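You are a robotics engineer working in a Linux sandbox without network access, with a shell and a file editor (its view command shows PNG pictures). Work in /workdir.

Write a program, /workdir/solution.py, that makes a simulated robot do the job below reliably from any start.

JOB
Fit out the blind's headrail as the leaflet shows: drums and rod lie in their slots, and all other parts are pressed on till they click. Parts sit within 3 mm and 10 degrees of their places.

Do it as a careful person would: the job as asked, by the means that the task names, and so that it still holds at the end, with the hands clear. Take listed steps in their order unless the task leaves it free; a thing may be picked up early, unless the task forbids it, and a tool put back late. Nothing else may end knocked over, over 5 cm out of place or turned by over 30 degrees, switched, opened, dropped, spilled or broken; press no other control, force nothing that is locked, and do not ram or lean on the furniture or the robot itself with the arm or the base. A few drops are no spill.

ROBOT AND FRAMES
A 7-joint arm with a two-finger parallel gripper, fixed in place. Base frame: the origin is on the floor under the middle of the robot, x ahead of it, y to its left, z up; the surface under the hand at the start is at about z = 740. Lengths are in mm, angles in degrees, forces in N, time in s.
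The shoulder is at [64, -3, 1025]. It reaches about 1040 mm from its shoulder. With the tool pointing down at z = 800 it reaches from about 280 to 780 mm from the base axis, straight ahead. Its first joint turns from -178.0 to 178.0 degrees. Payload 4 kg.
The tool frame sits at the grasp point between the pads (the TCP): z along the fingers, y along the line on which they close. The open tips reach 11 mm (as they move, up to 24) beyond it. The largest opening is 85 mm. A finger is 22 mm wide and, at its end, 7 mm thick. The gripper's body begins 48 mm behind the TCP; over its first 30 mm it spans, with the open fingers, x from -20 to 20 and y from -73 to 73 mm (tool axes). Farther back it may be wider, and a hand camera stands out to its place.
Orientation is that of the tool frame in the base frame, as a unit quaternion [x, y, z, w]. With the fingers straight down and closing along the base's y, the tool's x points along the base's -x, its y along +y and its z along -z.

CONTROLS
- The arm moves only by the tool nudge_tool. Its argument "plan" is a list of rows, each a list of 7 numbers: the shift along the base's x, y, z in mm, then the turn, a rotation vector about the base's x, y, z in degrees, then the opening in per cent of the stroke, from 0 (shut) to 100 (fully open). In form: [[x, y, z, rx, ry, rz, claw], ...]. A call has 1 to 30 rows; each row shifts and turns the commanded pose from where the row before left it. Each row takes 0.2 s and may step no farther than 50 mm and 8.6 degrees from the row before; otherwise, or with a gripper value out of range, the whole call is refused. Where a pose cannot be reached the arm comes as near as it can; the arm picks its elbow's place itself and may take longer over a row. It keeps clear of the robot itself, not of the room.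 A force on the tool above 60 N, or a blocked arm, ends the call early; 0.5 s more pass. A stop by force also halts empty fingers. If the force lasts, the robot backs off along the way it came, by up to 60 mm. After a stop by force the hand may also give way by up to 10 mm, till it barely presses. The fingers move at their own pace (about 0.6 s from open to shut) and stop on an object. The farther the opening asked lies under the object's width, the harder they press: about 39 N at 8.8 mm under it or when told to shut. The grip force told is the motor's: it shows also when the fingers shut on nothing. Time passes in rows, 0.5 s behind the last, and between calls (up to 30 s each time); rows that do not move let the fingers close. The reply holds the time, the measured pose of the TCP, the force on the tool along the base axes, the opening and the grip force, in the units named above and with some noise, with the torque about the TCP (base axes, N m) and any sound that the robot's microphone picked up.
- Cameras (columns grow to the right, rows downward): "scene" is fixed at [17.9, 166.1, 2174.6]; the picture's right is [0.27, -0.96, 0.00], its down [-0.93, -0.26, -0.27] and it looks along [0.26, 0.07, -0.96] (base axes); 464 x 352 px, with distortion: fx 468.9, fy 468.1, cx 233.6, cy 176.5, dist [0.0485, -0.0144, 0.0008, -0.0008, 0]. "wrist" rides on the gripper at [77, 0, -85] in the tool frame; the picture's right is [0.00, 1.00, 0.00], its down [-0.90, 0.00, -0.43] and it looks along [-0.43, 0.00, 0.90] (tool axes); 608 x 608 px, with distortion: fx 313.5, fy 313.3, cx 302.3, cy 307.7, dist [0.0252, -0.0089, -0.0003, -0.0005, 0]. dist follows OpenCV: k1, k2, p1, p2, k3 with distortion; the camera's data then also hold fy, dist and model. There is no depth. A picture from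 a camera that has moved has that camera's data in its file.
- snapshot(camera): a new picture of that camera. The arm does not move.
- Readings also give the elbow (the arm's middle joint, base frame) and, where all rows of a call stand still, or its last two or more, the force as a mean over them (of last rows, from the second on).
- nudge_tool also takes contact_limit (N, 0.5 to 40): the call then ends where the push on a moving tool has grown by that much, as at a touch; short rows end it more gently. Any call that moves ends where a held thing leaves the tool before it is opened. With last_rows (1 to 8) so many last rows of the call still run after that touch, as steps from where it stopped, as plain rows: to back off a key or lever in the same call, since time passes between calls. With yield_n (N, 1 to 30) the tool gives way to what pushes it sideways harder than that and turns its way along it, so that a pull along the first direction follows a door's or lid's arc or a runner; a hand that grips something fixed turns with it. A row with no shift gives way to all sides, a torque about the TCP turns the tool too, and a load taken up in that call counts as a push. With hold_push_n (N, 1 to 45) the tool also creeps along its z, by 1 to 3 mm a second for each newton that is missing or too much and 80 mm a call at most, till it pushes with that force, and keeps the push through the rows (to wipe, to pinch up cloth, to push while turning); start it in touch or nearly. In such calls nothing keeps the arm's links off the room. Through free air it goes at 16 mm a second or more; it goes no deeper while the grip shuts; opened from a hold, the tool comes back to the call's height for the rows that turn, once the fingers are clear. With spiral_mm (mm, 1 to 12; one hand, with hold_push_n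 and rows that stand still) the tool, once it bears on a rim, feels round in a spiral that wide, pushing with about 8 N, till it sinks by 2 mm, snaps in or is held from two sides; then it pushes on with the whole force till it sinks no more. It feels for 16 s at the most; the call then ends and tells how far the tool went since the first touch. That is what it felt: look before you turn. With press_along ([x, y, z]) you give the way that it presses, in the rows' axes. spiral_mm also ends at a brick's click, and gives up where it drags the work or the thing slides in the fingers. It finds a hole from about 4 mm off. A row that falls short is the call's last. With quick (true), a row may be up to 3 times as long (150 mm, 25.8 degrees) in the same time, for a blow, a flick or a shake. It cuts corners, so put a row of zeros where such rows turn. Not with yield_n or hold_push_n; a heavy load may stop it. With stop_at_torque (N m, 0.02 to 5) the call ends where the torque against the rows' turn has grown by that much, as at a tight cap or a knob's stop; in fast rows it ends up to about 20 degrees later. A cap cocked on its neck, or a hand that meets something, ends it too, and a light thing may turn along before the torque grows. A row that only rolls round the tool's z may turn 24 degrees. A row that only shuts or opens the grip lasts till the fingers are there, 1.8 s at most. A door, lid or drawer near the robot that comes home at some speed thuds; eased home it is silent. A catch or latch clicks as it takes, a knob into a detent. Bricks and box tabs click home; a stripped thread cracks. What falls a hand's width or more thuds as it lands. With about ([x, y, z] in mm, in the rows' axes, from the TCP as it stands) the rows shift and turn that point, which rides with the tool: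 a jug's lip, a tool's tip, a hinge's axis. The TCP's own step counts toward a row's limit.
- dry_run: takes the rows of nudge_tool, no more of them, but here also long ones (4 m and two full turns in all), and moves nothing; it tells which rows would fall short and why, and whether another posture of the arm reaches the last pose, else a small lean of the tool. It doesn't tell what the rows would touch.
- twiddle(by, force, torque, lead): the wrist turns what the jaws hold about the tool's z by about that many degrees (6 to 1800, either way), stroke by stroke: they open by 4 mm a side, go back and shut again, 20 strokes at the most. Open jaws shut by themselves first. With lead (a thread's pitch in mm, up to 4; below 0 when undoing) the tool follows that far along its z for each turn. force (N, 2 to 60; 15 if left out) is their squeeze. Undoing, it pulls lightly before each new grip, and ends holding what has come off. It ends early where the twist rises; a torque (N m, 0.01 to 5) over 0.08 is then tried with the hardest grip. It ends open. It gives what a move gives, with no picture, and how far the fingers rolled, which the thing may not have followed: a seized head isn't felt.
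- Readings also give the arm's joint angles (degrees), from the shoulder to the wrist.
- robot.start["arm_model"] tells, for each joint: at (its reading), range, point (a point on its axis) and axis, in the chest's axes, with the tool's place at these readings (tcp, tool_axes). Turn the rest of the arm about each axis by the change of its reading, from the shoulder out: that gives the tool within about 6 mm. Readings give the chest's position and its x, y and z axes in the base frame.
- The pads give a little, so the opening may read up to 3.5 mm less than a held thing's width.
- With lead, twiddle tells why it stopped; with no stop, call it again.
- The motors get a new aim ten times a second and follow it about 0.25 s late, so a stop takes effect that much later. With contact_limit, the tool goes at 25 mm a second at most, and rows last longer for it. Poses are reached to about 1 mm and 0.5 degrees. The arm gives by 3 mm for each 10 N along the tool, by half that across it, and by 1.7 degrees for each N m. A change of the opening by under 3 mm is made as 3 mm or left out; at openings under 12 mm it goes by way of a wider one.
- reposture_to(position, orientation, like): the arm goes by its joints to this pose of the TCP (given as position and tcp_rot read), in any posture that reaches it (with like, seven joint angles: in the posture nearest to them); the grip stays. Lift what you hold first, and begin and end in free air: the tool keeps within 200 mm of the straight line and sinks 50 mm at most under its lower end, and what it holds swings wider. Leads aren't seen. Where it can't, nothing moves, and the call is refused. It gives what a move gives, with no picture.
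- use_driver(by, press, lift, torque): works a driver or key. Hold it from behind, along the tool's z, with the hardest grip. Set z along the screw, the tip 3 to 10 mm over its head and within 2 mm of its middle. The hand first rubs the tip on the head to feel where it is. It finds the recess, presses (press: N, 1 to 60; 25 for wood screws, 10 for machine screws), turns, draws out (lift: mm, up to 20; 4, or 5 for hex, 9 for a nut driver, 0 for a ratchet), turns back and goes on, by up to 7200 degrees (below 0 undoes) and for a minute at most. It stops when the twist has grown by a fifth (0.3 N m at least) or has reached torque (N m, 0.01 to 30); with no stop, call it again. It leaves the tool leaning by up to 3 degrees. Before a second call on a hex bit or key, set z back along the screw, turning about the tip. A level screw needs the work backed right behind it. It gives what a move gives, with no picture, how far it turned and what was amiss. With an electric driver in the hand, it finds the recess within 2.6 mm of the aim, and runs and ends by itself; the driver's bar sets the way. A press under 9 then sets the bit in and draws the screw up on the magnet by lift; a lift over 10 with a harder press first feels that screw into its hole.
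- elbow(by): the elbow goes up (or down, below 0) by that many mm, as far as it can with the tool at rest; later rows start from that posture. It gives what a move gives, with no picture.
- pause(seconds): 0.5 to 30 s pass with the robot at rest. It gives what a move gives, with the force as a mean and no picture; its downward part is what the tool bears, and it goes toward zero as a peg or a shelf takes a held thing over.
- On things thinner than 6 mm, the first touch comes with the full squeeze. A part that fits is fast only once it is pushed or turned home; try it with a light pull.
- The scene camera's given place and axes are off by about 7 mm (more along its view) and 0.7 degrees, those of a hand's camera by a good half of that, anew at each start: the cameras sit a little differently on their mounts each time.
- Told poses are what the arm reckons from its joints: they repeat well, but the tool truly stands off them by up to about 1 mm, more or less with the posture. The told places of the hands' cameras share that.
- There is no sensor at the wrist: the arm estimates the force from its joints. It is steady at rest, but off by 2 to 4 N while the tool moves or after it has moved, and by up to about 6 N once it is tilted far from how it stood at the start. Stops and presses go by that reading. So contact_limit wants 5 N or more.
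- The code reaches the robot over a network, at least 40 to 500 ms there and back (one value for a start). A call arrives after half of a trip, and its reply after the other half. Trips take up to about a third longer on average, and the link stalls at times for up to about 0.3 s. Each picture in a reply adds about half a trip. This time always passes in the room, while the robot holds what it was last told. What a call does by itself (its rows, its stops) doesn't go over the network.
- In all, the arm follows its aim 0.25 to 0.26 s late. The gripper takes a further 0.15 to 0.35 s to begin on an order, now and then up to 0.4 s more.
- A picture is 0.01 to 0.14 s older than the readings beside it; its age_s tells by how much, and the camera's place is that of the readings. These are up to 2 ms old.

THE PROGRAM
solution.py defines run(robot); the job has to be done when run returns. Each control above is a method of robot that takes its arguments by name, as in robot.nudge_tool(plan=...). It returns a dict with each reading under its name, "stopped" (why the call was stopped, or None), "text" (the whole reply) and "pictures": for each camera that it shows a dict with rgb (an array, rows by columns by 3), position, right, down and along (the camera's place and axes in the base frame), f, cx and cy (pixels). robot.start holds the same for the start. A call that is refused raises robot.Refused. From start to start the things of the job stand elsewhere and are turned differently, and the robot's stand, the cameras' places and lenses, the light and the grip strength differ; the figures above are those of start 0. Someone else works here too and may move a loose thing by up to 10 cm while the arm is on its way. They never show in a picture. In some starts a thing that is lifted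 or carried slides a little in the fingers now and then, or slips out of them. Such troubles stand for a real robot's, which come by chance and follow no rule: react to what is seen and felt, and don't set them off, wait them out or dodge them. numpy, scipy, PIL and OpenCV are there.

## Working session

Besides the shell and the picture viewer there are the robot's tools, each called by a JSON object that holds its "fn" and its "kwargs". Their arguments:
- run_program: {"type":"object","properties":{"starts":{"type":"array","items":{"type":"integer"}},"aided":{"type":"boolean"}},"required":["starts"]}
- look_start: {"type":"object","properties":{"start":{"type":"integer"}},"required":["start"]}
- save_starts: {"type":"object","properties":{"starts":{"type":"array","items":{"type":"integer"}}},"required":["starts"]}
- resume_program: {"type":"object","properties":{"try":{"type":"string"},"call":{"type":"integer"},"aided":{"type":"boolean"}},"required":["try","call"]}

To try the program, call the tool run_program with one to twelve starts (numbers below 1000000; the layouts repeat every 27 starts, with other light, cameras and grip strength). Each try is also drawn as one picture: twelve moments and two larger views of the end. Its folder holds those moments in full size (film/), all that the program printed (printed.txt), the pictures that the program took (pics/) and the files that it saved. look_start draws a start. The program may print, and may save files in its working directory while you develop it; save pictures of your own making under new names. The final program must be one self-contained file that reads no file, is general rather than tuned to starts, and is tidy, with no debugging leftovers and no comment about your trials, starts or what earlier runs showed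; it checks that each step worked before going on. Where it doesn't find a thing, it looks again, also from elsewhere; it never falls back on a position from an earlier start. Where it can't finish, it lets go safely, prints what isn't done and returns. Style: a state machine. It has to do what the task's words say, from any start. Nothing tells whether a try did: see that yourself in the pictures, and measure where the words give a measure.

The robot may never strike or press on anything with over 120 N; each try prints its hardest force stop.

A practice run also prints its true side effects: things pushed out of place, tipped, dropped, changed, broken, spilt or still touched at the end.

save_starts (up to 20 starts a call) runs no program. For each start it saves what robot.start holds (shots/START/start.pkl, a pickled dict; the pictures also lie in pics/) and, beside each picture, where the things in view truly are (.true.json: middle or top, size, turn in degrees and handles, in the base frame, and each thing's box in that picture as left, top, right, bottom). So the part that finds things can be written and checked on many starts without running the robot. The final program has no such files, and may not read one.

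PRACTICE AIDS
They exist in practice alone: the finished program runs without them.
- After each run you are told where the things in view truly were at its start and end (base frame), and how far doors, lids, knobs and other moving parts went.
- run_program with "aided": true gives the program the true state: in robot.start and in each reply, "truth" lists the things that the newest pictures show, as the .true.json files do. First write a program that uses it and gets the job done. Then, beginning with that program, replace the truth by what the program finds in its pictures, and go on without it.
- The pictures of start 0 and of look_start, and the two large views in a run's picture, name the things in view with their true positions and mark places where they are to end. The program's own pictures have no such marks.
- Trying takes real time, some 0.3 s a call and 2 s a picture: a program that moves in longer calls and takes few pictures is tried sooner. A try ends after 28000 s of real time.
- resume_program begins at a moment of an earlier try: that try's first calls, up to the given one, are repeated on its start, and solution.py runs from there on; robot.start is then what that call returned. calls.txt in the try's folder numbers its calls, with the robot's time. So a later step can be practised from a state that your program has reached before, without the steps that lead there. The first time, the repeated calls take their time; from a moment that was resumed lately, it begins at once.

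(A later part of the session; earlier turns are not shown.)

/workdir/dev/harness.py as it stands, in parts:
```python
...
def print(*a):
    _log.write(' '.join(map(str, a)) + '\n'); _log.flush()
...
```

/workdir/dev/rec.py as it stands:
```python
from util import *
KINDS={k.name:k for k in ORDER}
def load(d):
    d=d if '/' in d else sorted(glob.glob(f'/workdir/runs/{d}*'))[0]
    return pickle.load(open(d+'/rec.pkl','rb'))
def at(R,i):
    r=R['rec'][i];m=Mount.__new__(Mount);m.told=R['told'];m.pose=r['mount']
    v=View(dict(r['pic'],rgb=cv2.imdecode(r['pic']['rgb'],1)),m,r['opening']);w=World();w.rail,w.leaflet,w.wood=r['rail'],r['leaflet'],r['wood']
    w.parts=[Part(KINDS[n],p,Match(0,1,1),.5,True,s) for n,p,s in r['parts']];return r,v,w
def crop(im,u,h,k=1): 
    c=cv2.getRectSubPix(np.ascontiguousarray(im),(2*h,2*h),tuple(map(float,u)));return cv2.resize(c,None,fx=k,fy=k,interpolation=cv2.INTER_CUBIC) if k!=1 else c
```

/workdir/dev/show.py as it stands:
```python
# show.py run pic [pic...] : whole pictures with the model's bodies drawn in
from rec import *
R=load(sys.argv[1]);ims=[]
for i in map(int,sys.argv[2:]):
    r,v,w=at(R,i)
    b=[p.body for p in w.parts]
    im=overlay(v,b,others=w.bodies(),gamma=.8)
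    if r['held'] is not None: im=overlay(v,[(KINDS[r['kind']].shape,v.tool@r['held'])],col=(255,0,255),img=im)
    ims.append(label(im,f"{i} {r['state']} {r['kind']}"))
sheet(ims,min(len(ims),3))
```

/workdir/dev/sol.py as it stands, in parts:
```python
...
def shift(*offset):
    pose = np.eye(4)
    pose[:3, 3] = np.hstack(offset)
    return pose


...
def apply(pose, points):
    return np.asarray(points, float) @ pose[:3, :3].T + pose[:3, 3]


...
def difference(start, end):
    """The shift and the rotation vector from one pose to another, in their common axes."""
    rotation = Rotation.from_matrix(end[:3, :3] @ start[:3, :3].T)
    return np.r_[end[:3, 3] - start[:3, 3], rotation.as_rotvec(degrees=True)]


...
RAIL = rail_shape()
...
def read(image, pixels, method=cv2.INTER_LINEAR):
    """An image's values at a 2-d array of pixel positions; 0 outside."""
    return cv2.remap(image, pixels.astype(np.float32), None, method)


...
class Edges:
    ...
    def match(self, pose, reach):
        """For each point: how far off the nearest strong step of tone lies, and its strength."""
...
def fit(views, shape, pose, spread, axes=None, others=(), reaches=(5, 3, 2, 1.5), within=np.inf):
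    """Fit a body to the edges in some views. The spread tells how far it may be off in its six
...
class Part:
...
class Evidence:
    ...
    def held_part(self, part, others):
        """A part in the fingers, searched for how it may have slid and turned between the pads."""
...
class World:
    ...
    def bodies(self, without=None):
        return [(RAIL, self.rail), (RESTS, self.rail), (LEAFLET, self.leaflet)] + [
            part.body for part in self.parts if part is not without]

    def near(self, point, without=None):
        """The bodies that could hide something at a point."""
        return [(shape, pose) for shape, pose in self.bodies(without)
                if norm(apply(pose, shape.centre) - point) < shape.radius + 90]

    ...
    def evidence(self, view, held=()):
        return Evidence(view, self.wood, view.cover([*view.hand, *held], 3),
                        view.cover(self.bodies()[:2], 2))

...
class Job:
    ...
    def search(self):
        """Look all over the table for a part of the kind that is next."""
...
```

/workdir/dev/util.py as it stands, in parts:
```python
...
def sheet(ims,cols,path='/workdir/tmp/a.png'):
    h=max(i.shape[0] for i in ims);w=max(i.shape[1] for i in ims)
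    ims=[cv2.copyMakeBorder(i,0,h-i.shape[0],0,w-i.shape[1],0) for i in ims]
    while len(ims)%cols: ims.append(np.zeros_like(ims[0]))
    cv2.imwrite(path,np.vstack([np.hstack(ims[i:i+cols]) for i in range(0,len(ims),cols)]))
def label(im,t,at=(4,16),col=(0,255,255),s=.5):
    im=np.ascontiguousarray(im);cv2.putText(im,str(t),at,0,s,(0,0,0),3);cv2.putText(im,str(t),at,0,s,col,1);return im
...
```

View /workdir/runs/018_start2/film.png

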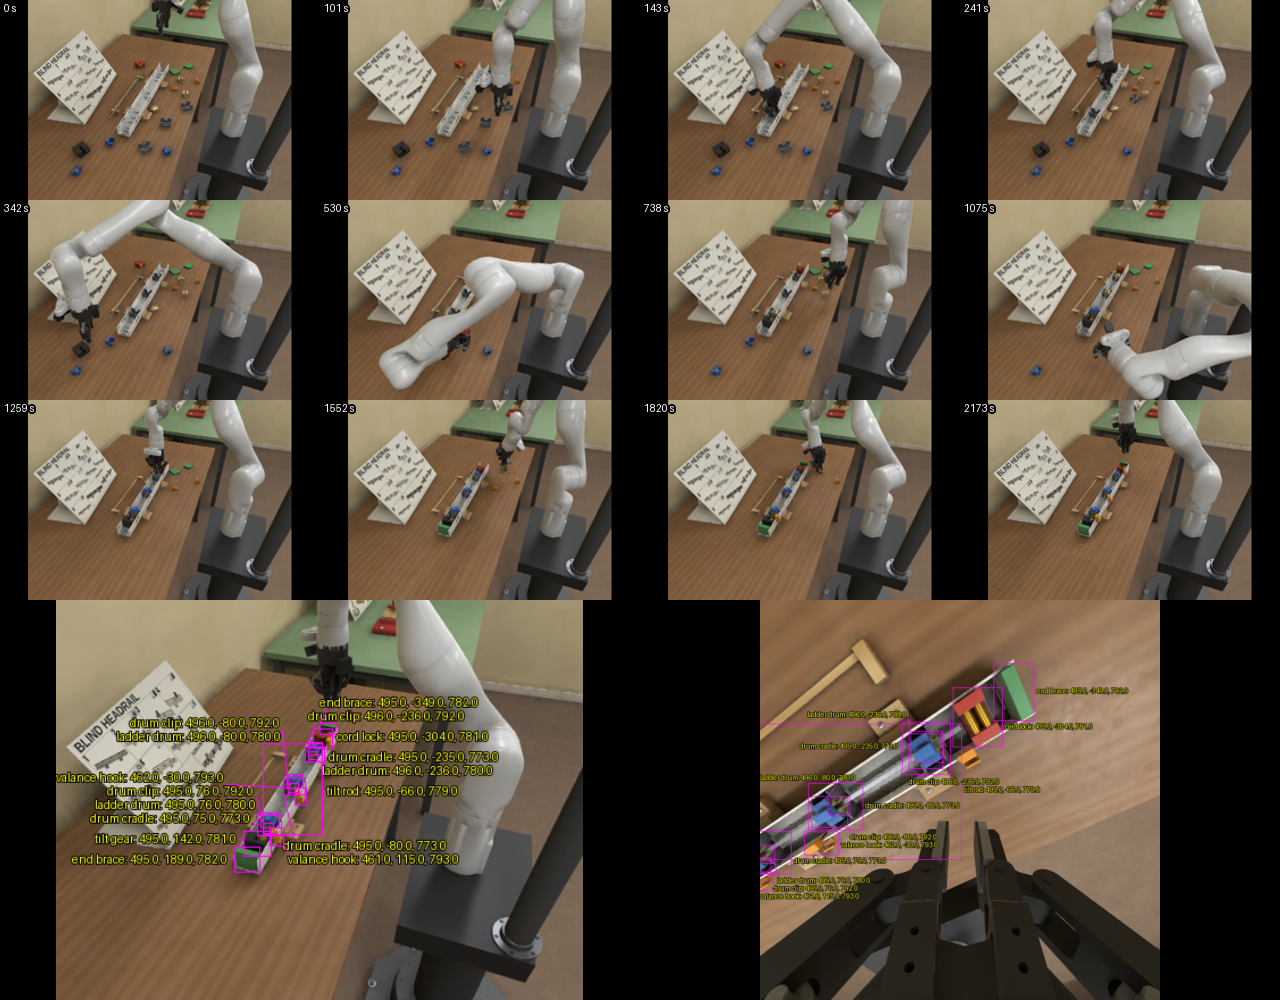

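```bash
cd /workdir && sed -n 30,42p runs/018_start1/log.txt | cut -c1-200; echo; sed -n 78,90p runs/018_start2/log.txt | cut -c1-200; echo; sed -n 325,412p runs/018_start1/log.txt | cut -c1-190
```

```text
APPROACH t=86 drum cradle (-155, 0, 18)
    23 [0.0 0.0 0.0 0.0 0.0 0.0] c59 -> [334.8 541.8 855.5] F[-0.4 -1.1 -0.5] o50.4 
    24 [22.4 45.5 -20.6 -0.1 0.2 51.2] c59 -> [357.6 587.5 834.5] F[-1.1 -0.3 0.0] o49.9 
    pic 10
  plan seat axis [1.0 0.0 0.0] lean 0>0 tip [0.0 0.0 10.7] w34.0 slack 16 flat edges 0.76 path 8
GRASP t=96 drum cradle (-155, 0, 18)
    26 [-0.6 -0.5 0.0 0.2 0.0 0.2] c59 -> [357.8 587.4 834.8] F[-0.9 -2.2 2.1] o50.4 
    27 [-0.2 -0.1 -37.9 0.0 0.0 -0.1] c59 -> [356.3 586.7 796.7] F[-1.7 -0.6 0.8] o50.4 
    28 [0.2 0.1 -23.2 -0.1 0.1 -0.1] c59 -> [356.6 587.2 773.0] F[-0.7 -1.5 -0.1] o49.9 
    29 [0.0 0.0 0.0 0.0 0.0 0.0] c0 -> [356.6 587.3 773.3] F[-0.7 -1.4 -0.1] o0.0 
    30 [0.0 0.0 0.0 0.0 0.0 0.0] c59 -> [356.5 587.3 773.3] F[-0.7 -1.4 -0.1] o49.7 
drum cradle: the fingers did not shut on it as planned
RECOVER t=106 drum cradle (-155, 0, 18)

    54 [0.0 0.0 0.0 0.0 0.0 0.0] c59 -> [270.0 -122.2 849.1] F[-0.3 1.0 1.4] o50.4 
    55 repo -> [284.3 -71.1 836.0] F[0.6 0.0 0.6] o50.4 
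    pic 15
  plan seat axis [1.0 0.0 0.0] lean 10>10 tip [0.0 1.6 11.9] w34.0 slack 16 flat edges 0.75 path 13
GRASP t=178 drum cradle (0, 0, 18)
    57 [-0.1 0.3 0.0 0.0 -0.0 0.0] c59 -> [284.2 -71.1 835.9] F[0.7 0.0 0.5] o50.4 
    58 [-0.0 0.1 -38.0 0.1 0.0 -0.1] c59 -> [284.1 -70.7 797.6] F[1.3 0.1 0.7] o50.4 
    59 [0.0 -0.1 -23.3 0.1 -0.0 -0.1] c59 -> [284.1 -70.9 774.0] F[0.6 -0.3 1.8] o50.4 
    60 [0.0 0.0 0.0 0.0 0.0 0.0] c0 -> [284.4 -70.8 774.2] F[0.5 -0.0 1.2] o0.0 
    61 [0.0 0.0 0.0 0.0 0.0 0.0] c59 -> [284.4 -70.8 774.2] F[0.5 -0.1 1.2] o49.6 
drum cradle: the fingers did not shut on it as planned
RECOVER t=188 drum cradle (0, 0, 18)
    62 [0.0 0.0 61.4 0.0 0.0 0.0] c59 -> [284.0 -70.6 835.9] F[0.4 1.2 0.3] o49.6 

    218 [0.0 0.0 58.4 0.0 0.0 0.0] c77 -> [405.0 194.5 830.1] F[0.7 -0.9 -2.5] o64.8 
    pic 41
CHOOSE t=562 cord lock (223.5, 0, 18)
EXAMINE t=562 cord lock (223.5, 0, 18)
    220 [-37.3 -29.9 32.7 6.3 60.5 68.2] c77 -> [366.5 163.9 862.1] F[-2.3 -0.4 0.0] o64.8 
    pic 42
CHOOSE t=572 cord lock (223.5, 0, 18)
APPROACH t=572 cord lock (223.5, 0, 18)
    222 [0.0 0.0 0.0 0.0 0.0 0.0] c56 -> [366.5 163.8 862.2] F[-2.3 -0.3 -0.0] o48.0 
    223 [45.6 24.4 -27.2 -0.0 0.1 21.6] c56 -> [413.2 188.1 834.4] F[-1.0 -1.3 -1.9] o48.0 
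    pic 43
  plan seat axis [-1.0 -0.0 0.0] lean 0>0 tip [0.0 -0.0 11.3] w31.8 slack 16 flat edges 0.82 path 16
  cpu 6
GRASP t=581 cord lock (223.5, 0, 18)
    225 [-1.3 0.1 0.0 0.1 0.0 -0.1] c56 -> [411.5 188.2 834.7] F[-1.1 0.9 -0.5] o48.0 
    226 [0.1 -0.0 -21.9 -0.0 0.0 0.0] c56 -> [410.8 188.6 813.3] F[0.5 -1.6 -0.4] o48.0 
    227 [0.3 -0.1 -38.5 0.0 0.0 0.0] c56 -> [411.4 188.4 774.1] F[-1.9 -0.3 0.3] o48.0 
    228 [0.0 0.0 0.0 0.0 0.0 0.0] c0 -> [411.2 188.3 773.8] F[-1.7 0.1 0.8] o31.9 
    229 [0.0 0.0 3.0 0.0 0.0 0.0] c0 -> [411.5 188.4 777.4] F[-0.6 0.3 -1.4] o31.9 
    230 [0.0 0.0 3.0 0.0 0.0 0.0] c0 -> [411.0 188.7 779.9] F[-2.1 0.9 -1.9] o31.9 
    231 [0.0 0.0 67.7 0.0 0.0 0.0] c0 -> [411.0 188.4 848.0] F[-1.4 -0.2 -2.8] o21.6 
CARRY t=597 cord lock (223.5, 0, 18)
    232 [193.0 -66.1 7.5 0.1 0.1 -137.5] c0 -> [411.1 188.3 847.9] F[-1.4 -0.3 -2.7] o0.0 stopped in row 1: the held thing left the tool; the commanded pose is now the measured one
    233 [0.0 0.0 0.0 0.0 0.0 0.0] c0 -> [411.1 188.4 847.9] F[-1.4 -0.2 -2.7] o0.0 
cord lock: it slipped out of the fingers
RECOVER t=599 cord lock (223.5, 0, 18)
    234 [0.0 0.0 0.0 0.0 0.0 0.0] c0 -> [411.1 188.4 847.9] F[-1.5 -0.2 -2.8] o0.0 
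    235 [-32.3 -17.8 86.1 0.1 0.0 -21.4] c0 -> [378.3 169.9 933.6] F[-0.7 -1.0 -1.6] o0.0 
    pic 44
  cpu 7
CHOOSE t=602 cord lock (223.5, 0, 18)
APPROACH t=602 cord lock (223.5, 0, 18)
    237 [0.0 0.0 0.0 0.0 0.0 0.0] c56 -> [378.3 170.0 933.4] F[-0.9 -0.3 -0.9] o47.5 
    238 [80.8 61.4 -98.7 -0.2 0.4 15.7] c56 -> [459.5 231.4 834.6] F[-0.8 -2.3 -0.8] o47.5 
    pic 45
  plan seat axis [-1.0 -0.0 0.0] lean 0>0 tip [0.0 2.0 11.3] w31.8 slack 16 flat edges 0.85 path 15
  cpu 7
GRASP t=614 cord lock (223.5, 0, 18)
    240 [-0.6 0.1 0.0 0.1 -0.4 0.2] c56 -> [459.4 231.4 834.7] F[-0.7 -1.7 0.0] o47.5 
    241 [-0.2 0.0 -22.0 -0.0 0.0 0.1] c56 -> [458.4 231.3 813.1] F[-1.9 0.5 0.3] o47.5 
    242 [0.1 0.1 -38.5 0.0 0.0 -0.1] c56 -> [458.8 231.8 775.1] F[-0.3 -1.8 0.0] o47.5 
    243 [0.0 0.0 0.0 0.0 0.0 0.0] c0 -> [458.9 231.7 775.3] F[-0.3 -2.6 1.1] o31.9 
    244 [0.0 0.0 3.0 0.0 0.0 0.0] c0 -> [458.6 231.4 777.5] F[-1.2 -1.6 -1.2] o31.9 
    245 [0.0 -2.5 3.0 0.0 0.0 0.0] c0 -> [458.9 229.0 780.9] F[-2.5 -1.1 -2.4] o31.9 
    246 [0.0 0.0 75.7 0.0 0.0 0.0] c0 -> [458.6 229.2 856.7] F[-0.6 0.1 -0.5] o31.9 
CARRY t=632 cord lock (223.5, 0, 18)
    247 [171.8 -103.5 -0.1 0.1 0.0 -144.5] c0 -> [629.6 125.1 856.5] F[-1.6 -0.5 -1.5] o31.9 
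    248 [41.5 -25.0 -0.0 0.0 -0.0 -34.9] c0 -> [671.0 99.5 856.2] F[-1.5 -0.1 0.0] o31.9 
    pic 46
  track [-0.7 -0.1 0.3 0.1 -0.5 -0.2] edges 0.71 colour 0.54
  cpu 6
LINE_UP t=641 cord lock (223.5, 0, 18)
    250 [0.7 0.9 0.0 -0.3 0.2 -0.4] c0 -> [672.3 100.1 856.4] F[-1.9 -1.0 -0.4] o31.9 
    251 [-0.2 0.1 -16.6 -0.1 0.1 0.1] c0 -> [671.9 100.3 839.5] F[-3.0 0.2 0.5] o31.9 
    pic 47
  track [-0.2 -0.1 0.1 0.1 -0.1 -0.0] edges 0.69 colour 0.55
  rail [-0.3 -0.0 0.0 0.1 -0.0 0.0]
    253 [-0.4 0.2 0.0 -0.1 0.2 0.0] c0 -> [671.9 100.4 839.2] F[0.0 -1.1 -1.1] o31.9 
INSERT t=653 cord lock (223.5, 0, 18)
    254 [-0.2 0.0 -31.5 0.1 -0.1 -0.1] c0 -> [671.3 101.0 831.0] F[-2.6 0.8 1.3] o31.9 stopped in row 6: the force on the tool changed by as much as was asked; the commanded pos
    255 [0.0 0.0 0.0 0.0 0.0 0.0] c0 -> [671.4 100.9 831.2] F[-2.2 0.9 0.4] o31.9 
cord lock: it does not go in
RECOVER t=656 cord lock (223.5, 0, 18)
    256 [0.0 0.0 26.0 0.0 0.0 0.0] c0 -> [671.7 100.6 857.4] F[0.1 -0.9 -2.0] o31.9 
    pic 48
  track [-0.0 0.0 -0.0 -0.0 -0.0 0.0] edges 0.69 colour 0.54
CARRY t=658 cord lock (223.5, 0, 18)
    258 [0.2 -0.5 -0.4 0.3 -0.2 -0.3] c0 -> [671.6 100.8 856.2] F[-1.0 -1.5 -1.8] o31.9 
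    pic 49
  track [0.0 -0.0 0.0 0.0 -0.0 -0.0] edges 0.68 colour 0.54
  cpu 6
LINE_UP t=660 cord lock (223.5, 0, 18)
    260 [0.0 -0.1 0.0 -0.0 -0.0 0.1] c0 -> [671.7 100.8 856.3] F[-1.1 -1.6 -1.8] o31.9 
    261 [-0.0 -0.1 -16.7 -0.0 -0.0 0.1] c0 -> [672.2 100.2 840.0] F[-0.5 0.0 0.3] o31.9 
    pic 50
  track [-0.0 -0.1 0.0 0.1 0.0 0.0] edges 0.68 colour 0.55
  rail [-0.5 0.3 -0.2 0.1 -0.0 0.0]
    263 [0.3 1.4 0.0 0.1 -0.1 0.1] c0 -> [671.9 101.5 839.3] F[-0.1 0.8 -0.4] o31.9 
    264 [0.1 0.1 0.1 -0.1 0.0 -0.0] c0 -> [672.0 101.4 839.5] F[0.0 0.8 -0.4] o31.9 
    pic 51
  track [0.0 -0.0 -0.0 0.0 0.0 0.0] edges 0.68 colour 0.55
  rail [-0.4 0.2 -0.2 0.1 -0.0 0.0]
    266 [0.1 -0.1 0.0 -0.1 0.0 -0.0] c0 -> [672.0 101.4 839.4] F[0.0 0.8 -0.4] o31.9 
INSERT t=676 cord lock (223.5, 0, 18)
    267 [0.0 0.0 -31.9 -0.1 0.0 -0.0] c0 -> [671.9 101.3 807.9] F[-1.2 -0.9 0.6] o31.9 
    268 [0.1 0.1 -15.1 -0.1 0.0 -0.0] c0 -> [672.8 101.6 794.9] F[-2.8 -0.6 3.0] o31.9 
    269 [0.0 0.0 -2.0 0.0 0.0 0.0] c0 -> [672.8 101.6 794.8] F[-2.2 -1.2 5.6] o31.9 
    270 [0.0 0.0 -2.0 0.0 0.0 0.0] c0 -> [673.0 101.7 794.8] F[-3.1 -1.4 8.4] o31.9 
```

```bash
cd /workdir/dev && cat > tru.py <<'E'
from rec import *
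R=load(sys.argv[1])
for i in map(int,sys.argv[3:]):
    r=R['rec'][i]
    print(i,r['state'],[(t['centre'],t['yaw'],t['tilt']) for t in r['truth'] or [] if sys.argv[2] in t['name']])
    print('   known',[(apply(p,KINDS[n].shape.centre).round(1).tolist(),bool(s)) for n,p,s in r['parts'] if sys.argv[2] in n])
E
python3 tru.py 018_start1 cradle 10 11; python3 tru.py 018_start2 cradle 15 16; python3 show.py 018_start1 10 11; sed -n 42,52p ../runs/018_start1/log.txt | cut -c1-150
```

```text
10 approach [([357.0, 587.0, 755.0], 24.0, 0), ([234.0, 577.0, 755.0], 173.0, 0), ([144.0, 328.0, 755.0], 65.0, 0)]
   known [([234.0, 577.4, 755.1], False), ([143.8, 327.5, 755.0], False), ([357.0, 587.2, 755.1], False)]
11 examine [([318.0, 622.0, 755.0], 29.0, 0), ([234.0, 577.0, 755.0], 173.0, 0), ([144.0, 328.0, 755.0], 65.0, 0)]
   known [([234.1, 577.0, 755.1], False), ([143.8, 327.5, 755.0], False), ([357.0, 587.0, 755.1], False)]
15 approach [([384.0, 226.0, 755.0], -46.0, 0), ([495.0, 75.0, 773.0], -90.0, 0), ([282.0, -73.0, 755.0], 132.0, 0)]
   known [([384.0, 225.8, 755.0], False), ([495.2, 75.0, 772.4], True), ([282.5, -72.8, 755.0], False)]
16 examine [([384.0, 226.0, 755.0], -46.0, 0), ([495.0, 75.0, 773.0], -90.0, 0), ([353.0, -111.0, 755.0], 158.0, 0)]
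   known [([384.0, 225.8, 755.0], False), ([495.2, 75.0, 772.4], True), ([282.4, -72.4, 755.0], False)]
RECOVER t=106 drum cradle (-155, 0, 18)
    31 [0.0 0.0 61.3 0.0 0.0 0.0] c59 -> [356.3 587.3 835.0] F[-1.6 -0.5 0.6] o49.7 
CHOOSE t=108 drum cradle (-155, 0, 18)
EXAMINE t=108 drum cradle (-155, 0, 18)
    32 [-164.0 -272.0 20.2 -0.2 0.0 50.9] c59 -> [192.3 314.2 855.0] F[-1.4 0.5 -0.7] o49.7 
    pic 11
CHOOSE t=111 drum cradle (-155, 0, 18)
APPROACH t=111 drum cradle (-155, 0, 18)
    34 [0.0 0.0 0.0 0.0 0.0 0.0] c59 -> [192.4 314.5 854.9] F[-1.4 0.5 -0.7] o49.7 
    35 [-48.3 13.5 -20.4 0.2 -0.2 -10.0] c59 -> [144.1 328.1 834.1] F[-0.8 -0.6 0.3] o49.7 
    pic 12
```

View /workdir/tmp/a.png

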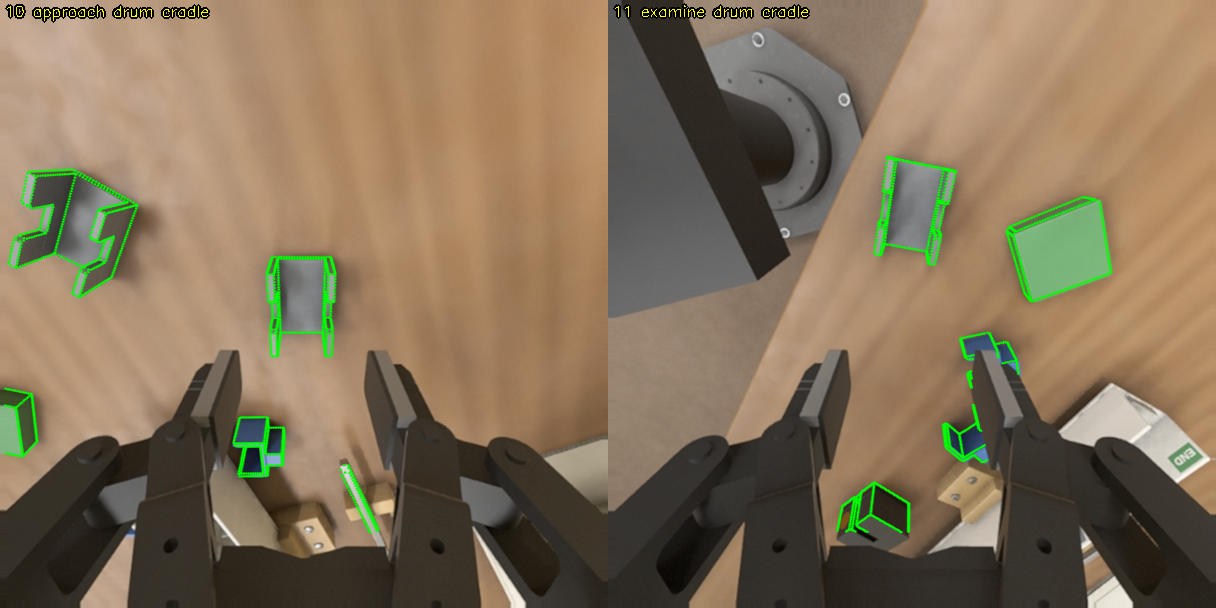

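```bash
cd /workdir/dev && cat > t25.py <<'E'
from rec import *
import re
for d in sorted(glob.glob('/workdir/runs/'+sys.argv[1]+'*')):
    if not os.path.exists(d+'/rec.pkl'): continue
    R=load(d);L=open(d+'/log.txt').read().split('\n');pic=-1
    for k,l in enumerate(L):
        if l.startswith('    pic'): pic=int(l.split()[1])
        if l.startswith('INSERT') and sys.argv[2] in l:
            j=k+1
            while not re.match('[A-Z]',L[j]): j+=1
            jam=L[j].startswith('RECOVER')
            r,v,w=at(R,pic);kind=KINDS[r['kind']]
            ev=w.evidence(v);seen=ev.held_part(Part(kind,v.tool@r['held']),w.near(v.eye))
            rail=fit([v],RAIL,w.rail,(1,1,.5,.05,.05,.1),w.rail,[*w.bodies()[3:],seen.body],(4,3,2,1.5),260)[0]
            P=[np.array(re.search(r'-> \[(.*?)\]',x)[1].split(),float) for x in L[k+1:j] if '->' in x]
            dz=(P[0]-v.tool[:3,3]);rel=inv(rail)@shift(dz[:2],0)@seen.pose
            e=min((difference(shift(r['seat'])@s,rel) for s in kind.symmetries),key=lambda e:norm(e[3:]))
            T=inv(rail)@v.tool
            end=[p for p,x in zip(P,[x for x in L[k+1:j] if '->' in x]) if ' c0 ' not in x]
            print(os.path.basename(d),'p%d'%pic,'JAM' if jam else 'ok ','err',e[[0,1,3,4,5]].round(1),'toolx',T[:3,0].round(1),'z',T[:3,2].round(1),'first stop %.1f'%(rel[2,3]+P[0][2]-v.tool[2,3]-r['seat'][2]),'held',(inv(v.tool)@seen.pose)[:3,3].round(1), 'shift',((P[-3]-P[0])@rail[:3,:3])[:2].round(1) if not jam else '')
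E
python3 t25.py '01[678]' 'cord lock'; python3 t25.py '018' 'hook'
```

```text
016_start0 p44 JAM err [ 0.1  0.3 -0.6  0.1 -0.1] toolx [ 0.  1. -0.] z [-0. -0. -1.] first stop 38.1 held [-0.9 -0.1 34.6] shift 
016_start0 p47 ok  err [-0.3 -0.1 -0.3  0.4 -0.1] toolx [ 0.  1. -0.] z [-0. -0. -1.] first stop 14.3 held [-0.9 -0.  34.7] shift [ 1.  -0.6]
017_start1 p55 JAM err [-1.1 -1.  -0.1  0.1  0. ] toolx [-0. -1.  0.] z [-0. -0. -1.] first stop 37.3 held [ 0.  -0.1 34.6] shift 
017_start1 p58 JAM err [ 0.6  0.2 -0.2  0.2  0. ] toolx [-0. -1.  0.] z [-0. -0. -1.] first stop 37.1 held [ 0.1 -0.1 34.5] shift 
017_start1 p61 JAM err [-0.8 -0.2 -0.2  0.1 -0. ] toolx [-0. -1. -0.] z [-0.  0. -1.] first stop 37.7 held [ 0.3 -0.1 34.4] shift 
018_start1 p47 JAM err [-0.4  0.6  0.4 -0.  -0.2] toolx [-0. -1.  0.] z [-0. -0. -1.] first stop 37.0 held [ 1.  -0.2 35.7] shift 
018_start1 p51 ok  err [-0.1  0.9  0.3  0.1  0.1] toolx [-0. -1.  0.] z [-0. -0. -1.] first stop 14.2 held [ 1.  -0.2 35.7] shift [-0.1  0.3]
018_start2 p42 JAM err [0.4 0.8 0.4 0.1 0.3] toolx [-0.  1.  0.] z [-0.  0. -1.] first stop 38.1 held [-1.2  0.  35.4] shift 
018_start2 p45 JAM err [ 0.6  1.9  0.3 -0.5 -0.2] toolx [0. 1. 0.] z [ 0.  0. -1.] first stop 38.0 held [-1.   0.  35.3] shift 
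018_start2 p48 ok  err [-0.  -0.9  0.4 -0.5 -0.2] toolx [0. 1. 0.] z [ 0.  0. -1.] first stop 13.9 held [-1.   0.  35.3] shift [1.  0.2]
018_start6 p44 ok  err [-0.1 -0.2 -0.2  0.1 -0.2] toolx [-0.  1. -0.] z [ 0. -0. -1.] first stop 14.3 held [-0.3 -0.3 35. ] shift [ 0.3 -0.7]
018_start2 p129 JAM err [ 0.1 -0.4  0.1  0.   0.2] toolx [1. 0. 0.] z [ 0. -0. -1.] first stop 17.4 held [-2.1 -6.6 26.4] shift 
018_start2 p132 ok  err [-0.1  1.   0.2 -0.3  0.3] toolx [1. 0. 0.] z [ 0. -0. -1.] first stop 14.4 held [-2.1 -6.7 26.4] shift [ 0.2 -0.1]
018_start2 p145 ok  err [-0.1  0.6  0.6  0.   0.3] toolx [-1. -0.  0.] z [-0. -0. -1.] first stop 13.6 held [-0.6  6.6 26.7] shift [ 0.3 -0.4]
018_start2 p159 ok  err [-0.4  0.7  0.3  0.4 -0. ] toolx [-1.  0. -0.] z [ 0.  0. -1.] first stop 13.3 held [-0.6 -0.1 37.2] shift [ 0.7 -0.5]
```

```bash
cd /workdir/dev && sed -n 622,640p ../runs/018_start1/log.txt | cut -c1-150; sed -n 478,600p ../runs/018_start6/log.txt | cut -c1-150 | grep -v "^    [0-9]* \[0.0 0.0 0.0"; python3 show.py 018_start1 78 79 80
```

```text
    pic 77
  rail [-0.3 0.5 -0.3 0.1 0.0 -0.0]
  verify [ 1.   0.9  1.1  2.5 -2.4  0.3] off 2.1 support 0.62 251 clicks 0
CHOOSE t=1014 ladder drum (155, 0, 26.2)
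EXAMINE t=1014 tilt rod (-12.5, 0, 36.5)
    405 [-142.8 51.2 127.4 -20.2 -4.7 115.4] c52 -> [480.1 201.3 966.9] F[-0.2 0.1 -2.8] o44.4 
    406 [-64.0 23.0 57.1 1.2 -10.6 51.7] c52 -> [417.0 224.2 1024.1] F[0.9 0.7 0.9] o44.4 
    pic 78
    408 [7.6 207.4 -137.4 -22.9 26.2 17.6] c52 -> [425.0 431.0 887.3] F[-2.0 -0.3 -0.4] o44.4 
    pic 79
    410 [253.3 -246.2 -5.8 0.1 0.2 -33.2] c52 -> [677.4 185.4 881.0] F[-1.3 -2.8 -2.1] o44.4 
    pic 80
tilt rod: it is not where it was seen
RECOVER t=1032 tilt rod (-12.5, 0, 36.5)
    412 [0.0 0.0 0.0 0.0 0.0 0.0] c52 -> [677.4 185.4 881.2] F[-1.3 -2.8 -2.2] o44.4 
CHOOSE t=1035 tilt rod (-12.5, 0, 36.5)
SEARCH t=1035 tilt rod (-12.5, 0, 36.5)
    413 [5.8 72.8 73.2 0.1 -0.3 47.6] c52 -> [683.6 258.0 954.8] F[-2.3 -0.1 -0.8] o44.4 
    pic 81
    pic 61
  rail [0.3 -0.1 -0.9 0.0 0.0 -0.0]
  verify [ 0.3  0.3  1.7 -0.9  0.7 -0. ] off 2.1 support 0.70 252 clicks 0
CHOOSE t=771 ladder drum (155, 0, 26.2)
EXAMINE t=771 tilt rod (-12.5, 0, 36.5)
    316 [-145.3 32.1 187.7 -4.6 -31.4 90.3] c52 -> [369.0 285.5 1028.2] F[-0.6 -1.6 0.2] o44.5 
    pic 62
    318 [-45.9 241.4 -147.6 -5.6 32.2 -72.7] c52 -> [322.4 527.0 880.9] F[-1.7 -0.1 0.3] o44.5 
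    pic 63
    320 [246.6 -246.6 -5.4 0.1 0.0 -35.1] c52 -> [569.6 280.6 876.0] F[-1.9 -0.2 2.5] o44.5 
    pic 64
tilt rod: it is not where it was seen
RECOVER t=784 tilt rod (-12.5, 0, 36.5)
CHOOSE t=787 tilt rod (-12.5, 0, 36.5)
SEARCH t=787 tilt rod (-12.5, 0, 36.5)
    323 [-89.0 -51.9 72.5 -0.1 0.0 94.9] c52 -> [481.7 227.9 949.7] F[-2.1 -1.7 -0.5] o44.5 
    pic 65
    325 [136.7 -157.4 -1.0 -0.2 -0.1 -22.1] c52 -> [618.1 70.3 948.7] F[-2.7 -1.2 1.8] o44.5 
    pic 66
    327 [-141.8 -132.1 0.0 0.2 -0.1 -14.8] c52 -> [475.7 -61.1 948.5] F[-0.5 -1.0 1.0] o44.5 
    pic 67
    329 [143.4 -151.3 0.3 -0.2 0.0 -13.9] c52 -> [620.0 -212.5 948.6] F[-2.7 -0.3 1.2] o44.5 
    pic 68
    331 [111.0 147.6 0.2 -0.2 -0.1 -36.5] c52 -> [730.9 -64.9 948.4] F[-1.6 -2.1 -0.6] o44.5 
    pic 69
    333 [83.9 120.9 -15.1 0.8 -15.2 9.4] c52 -> [814.8 56.0 933.8] F[-3.7 -1.9 1.4] o44.5 
    pic 70
    335 [-109.7 174.6 14.9 1.8 14.9 -26.2] c52 -> [705.1 229.9 949.5] F[-1.0 -1.8 0.9] o44.5 
    pic 71
  cpu 11
CHOOSE t=818 tilt rod (-12.5, 0, 36.5)
EXAMINE t=818 tilt rod (-12.5, 0, 36.5)
    337 [-349.3 59.2 103.1 18.7 -29.3 25.1] c52 -> [356.3 288.8 1052.8] F[-1.8 -3.1 0.8] o44.5 
    pic 72
    339 [-13.4 232.7 -141.3 -28.2 20.9 17.2] c52 -> [343.7 521.5 911.5] F[-2.6 -2.2 -0.1] o44.5 
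    pic 73
    341 [247.9 -244.5 6.3 0.1 -0.3 -34.4] c52 -> [592.4 276.8 917.9] F[-3.1 -1.0 -0.2] o44.5 
    pic 74
CHOOSE t=830 tilt rod (-12.5, 0, 36.5)
APPROACH t=830 tilt rod (-12.5, 0, 36.5)
    344 [-95.1 146.7 -80.2 -0.1 0.1 107.1] c26 -> [496.2 423.9 838.8] F[-1.7 -0.6 1.3] o22.4 
    pic 75
  plan seat axis [0.0 1.0 0.0] lean 0>0 tip [22.0 0.0 -1.5] w5.9 slack 16 flat edges 0.75 path 16
GRASP t=841 tilt rod (-12.5, 0, 36.5)
    346 [1.1 -0.4 0.0 -0.2 -0.1 0.4] c26 -> [496.8 423.0 838.1] F[-1.6 -1.0 1.0] o22.4 
    347 [0.1 0.2 -47.8 0.1 -0.1 -0.0] c26 -> [497.2 422.8 790.6] F[-2.6 -1.3 0.8] o22.4 
    348 [0.0 0.2 -13.2 0.0 -0.1 -0.0] c26 -> [497.4 423.7 777.3] F[-2.8 -1.3 1.0] o22.4 
    350 [0.0 0.0 3.0 0.0 0.0 0.0] c0 -> [497.1 423.4 780.1] F[-2.6 -1.1 -0.3] o6.0 
    351 [0.0 0.0 3.0 0.0 0.0 0.0] c0 -> [497.0 423.2 783.4] F[-2.8 -1.7 -1.8] o6.0 
    352 [0.0 0.0 54.5 0.0 0.0 0.0] c0 -> [497.1 423.4 838.4] F[-1.5 -0.1 -2.3] o6.0 
CARRY t=854 tilt rod (-12.5, 0, 36.5)
    353 repo -> [491.4 401.6 1023.0] F[-0.4 -1.1 -1.9] o6.0 
    354 repo -> [371.1 374.2 1003.2] F[-0.9 -0.7 -2.0] o6.0 
    355 repo -> [382.0 387.7 850.2] F[-1.9 -1.1 -0.2] o6.0 
    pic 76
  track [0.0 0.1 -0.1 0.0 0.0 -0.1] edges 0.69 colour -0.13
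LINE_UP t=868 tilt rod (-12.5, 0, 36.5)
    357 [0.1 0.1 0.0 0.0 0.0 -0.1] c0 -> [382.3 388.0 850.3] F[-2.5 -1.0 -0.2] o6.0 
    358 [-0.0 -0.0 -17.2 0.0 0.0 -0.0] c0 -> [382.2 388.0 833.0] F[-3.4 -0.6 1.9] o6.0 
    pic 77
  track [0.1 0.0 -2.4 0.0 1.9 0.1] edges 0.75 colour -0.08
  rail [-0.2 0.2 -0.4 0.0 0.0 -0.0]
    360 [0.6 -0.3 0.0 1.4 1.4 0.1] c0 -> [383.3 387.9 833.3] F[-2.2 -1.6 0.8] o6.0 
    361 [-0.2 -0.1 -1.8 0.0 0.1 0.0] c0 -> [382.9 387.6 831.0] F[-1.7 -2.2 -0.9] o6.0 
    pic 78
  track [-0.0 0.0 -0.1 0.0 -0.0 -0.0] edges 0.73 colour -0.16
  rail [-1.4 0.1 -0.4 0.0 0.0 -0.0]
    363 [-0.9 0.8 0.0 -0.0 -0.1 -0.0] c0 -> [381.9 388.6 830.7] F[-2.0 -2.0 -1.4] o6.0 
    364 [0.0 -0.1 0.2 -0.0 -0.1 0.0] c0 -> [381.8 387.7 831.4] F[-0.5 -0.8 -1.9] o6.0 
    pic 79
  track [-0.0 -0.0 -0.1 0.0 -0.0 0.0] edges 0.74 colour 0.02
  rail [-1.3 -0.2 -0.2 0.0 0.0 -0.0]
    366 [-0.1 -0.1 0.0 -0.0 0.0 -0.0] c0 -> [381.8 387.7 831.3] F[-0.5 -0.5 -2.0] o6.0 
INSERT t=879 tilt rod (-12.5, 0, 36.5)
    367 [-0.0 0.1 -20.8 0.0 0.1 0.0] c0 -> [381.6 387.8 810.5] F[-1.2 0.0 2.1] o6.0 
    368 [0.0 0.1 -15.0 0.0 0.1 0.0] c0 -> [382.2 388.1 797.7] F[-3.9 -3.0 5.3] o6.0 
    370 [0.0 0.0 10.0 0.0 0.0 0.0] c14 -> [381.8 388.3 805.1] F[-3.1 -1.1 -0.9] o12.0 
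    371 [0.0 0.0 39.0 0.0 0.0 0.0] c14 -> [381.4 387.5 844.3] F[-1.5 -0.8 -0.4] o12.0 
VERIFY t=889 tilt rod (-12.5, 0, 36.5)
    372 repo -> [380.1 387.7 913.8] F[-1.6 -0.6 1.6] o12.0 
    373 repo -> [457.4 243.5 834.8] F[-2.4 -2.1 -0.7] o12.0 
    374 repo -> [441.6 244.2 830.6] F[-2.5 -1.5 1.3] o12.0 
    pic 80
    376 [-235.3 201.7 -0.2 0.0 0.0 39.5] c14 -> [205.8 447.2 830.3] F[-3.1 -2.1 0.9] o12.0 
    pic 81
  rail [-0.4 -0.2 -0.7 0.0 0.0 0.0]
  verify [ 0.4  0.5 -0.2 -0.1 -0.1 -0. ] off 1.1 support 0.42 356 clicks 0
tilt rod: it does not lie in its seat
RECOVER t=901 tilt rod (-12.5, 0, 36.5)
    378 [0.0 0.0 11.4 0.0 0.0 0.0] c14 -> [206.5 446.3 841.8] F[-1.3 -1.5 -1.5] o12.0 
CHOOSE t=902 tilt rod (-12.5, 0, 36.5)
EXAMINE t=902 tilt rod (-12.5, 0, 36.5)
    379 [100.5 -173.5 238.2 -11.7 -10.3 17.9] c14 -> [306.9 272.2 1079.2] F[-4.1 -1.2 -1.7] o12.0 
    pic 82
    381 repo -> [445.2 232.4 899.2] F[-1.6 0.2 0.6] o12.0 
    382 repo -> [483.7 215.6 897.7] F[-2.2 -0.3 1.9] o12.0 
    pic 83
    384 [-241.3 242.8 -1.2 0.0 0.0 41.5] c14 -> [241.8 458.5 896.5] F[-2.3 -0.8 1.3] o12.0 
    pic 84
tilt rod: it is not where it was seen
RECOVER t=916 tilt rod (-12.5, 0, 36.5)
CHOOSE t=920 tilt rod (-12.5, 0, 36.5)
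EXAMINE t=920 tilt rod (-12.5, 0, 36.5)
    387 [102.7 -246.1 179.1 15.7 -11.8 -31.7] c14 -> [345.5 211.8 1075.1] F[-3.4 -0.7 -1.1] o12.0 
    pic 85
    389 [-56.0 169.2 -185.7 -14.8 13.0 22.2] c14 -> [288.9 381.2 889.0] F[-1.9 -1.1 1.5] o12.0 
    pic 86
    391 [247.7 -236.7 7.0 0.1 0.0 -42.5] c14 -> [536.7 144.4 896.0] F[-2.4 -1.3 1.0] o12.0 
    pic 87
CHOOSE t=930 tilt rod (-12.5, 0, 36.5)
APPROACH t=930 tilt rod (-12.5, 0, 36.5)
tilt rod: the hand cannot get at it
RECOVER t=930 tilt rod (-12.5, 0, 36.5)
CHOOSE t=939 tilt rod (-12.5, 0, 36.5)
APPROACH t=939 tilt rod (-12.5, 0, 36.5)
tilt rod: the hand cannot get at it
RECOVER t=939 tilt rod (-12.5, 0, 36.5)
```

View /workdir/tmp/a.png

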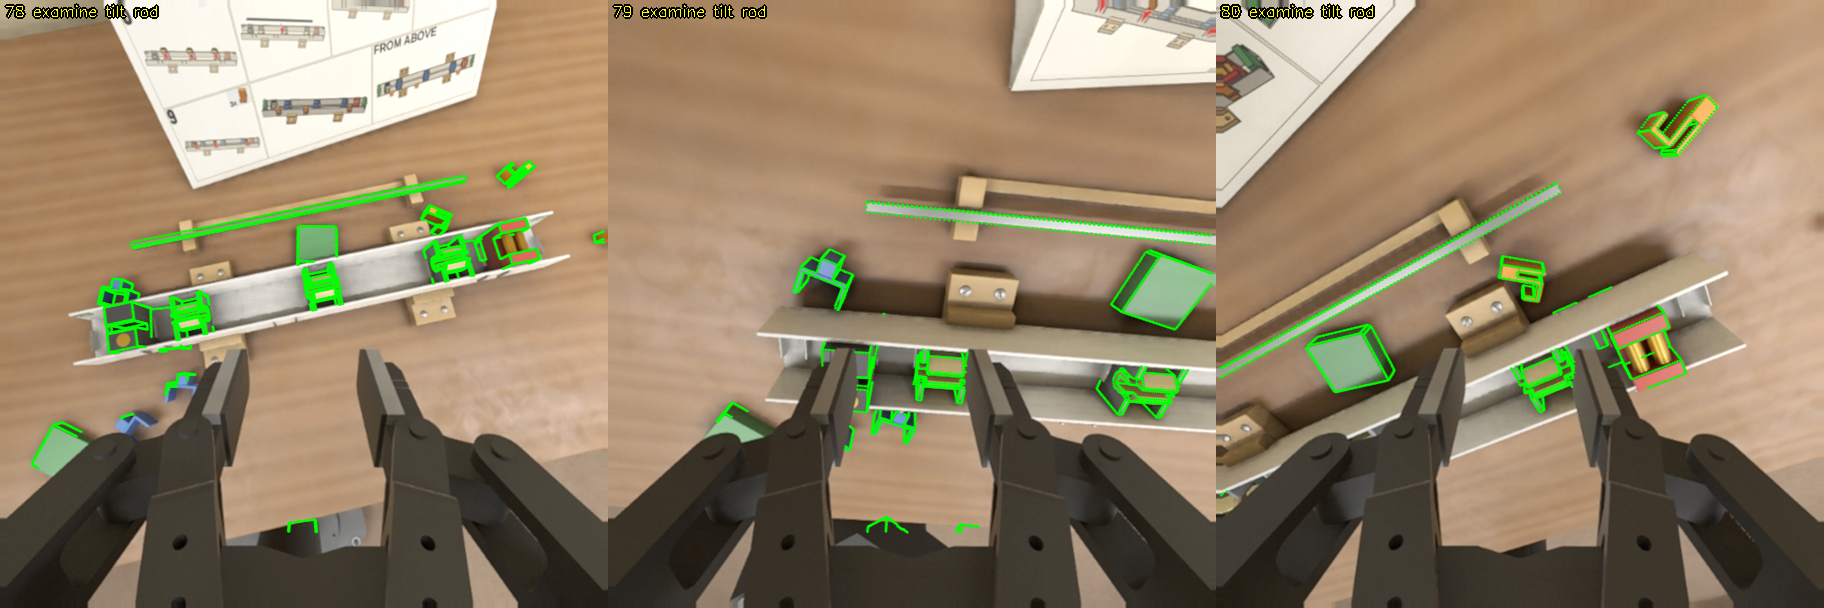

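```bash
cd /workdir/dev && python3 - <<'E'
from rec import *
ims=[]
for run,ids in (('018_start6',(80,81,82)),('018_start2',None)):
    R=load(run)
    if ids is None:
        ids=[i for i,r in enumerate(R['rec']) if r['kind']=='tilt rod' and r['state'] in('verify',)]+[[i for i,r in enumerate(R['rec']) if r['kind']=='tilt rod' and r['state']=='line_up'][-1]]
    for i in ids:
        r,v,w=at(R,i);ims.append(label(v.rgb[:,:,::-1].copy(),f'{run} {i}'))
sheet(ims,3)
E
```

```text
(no output)
```

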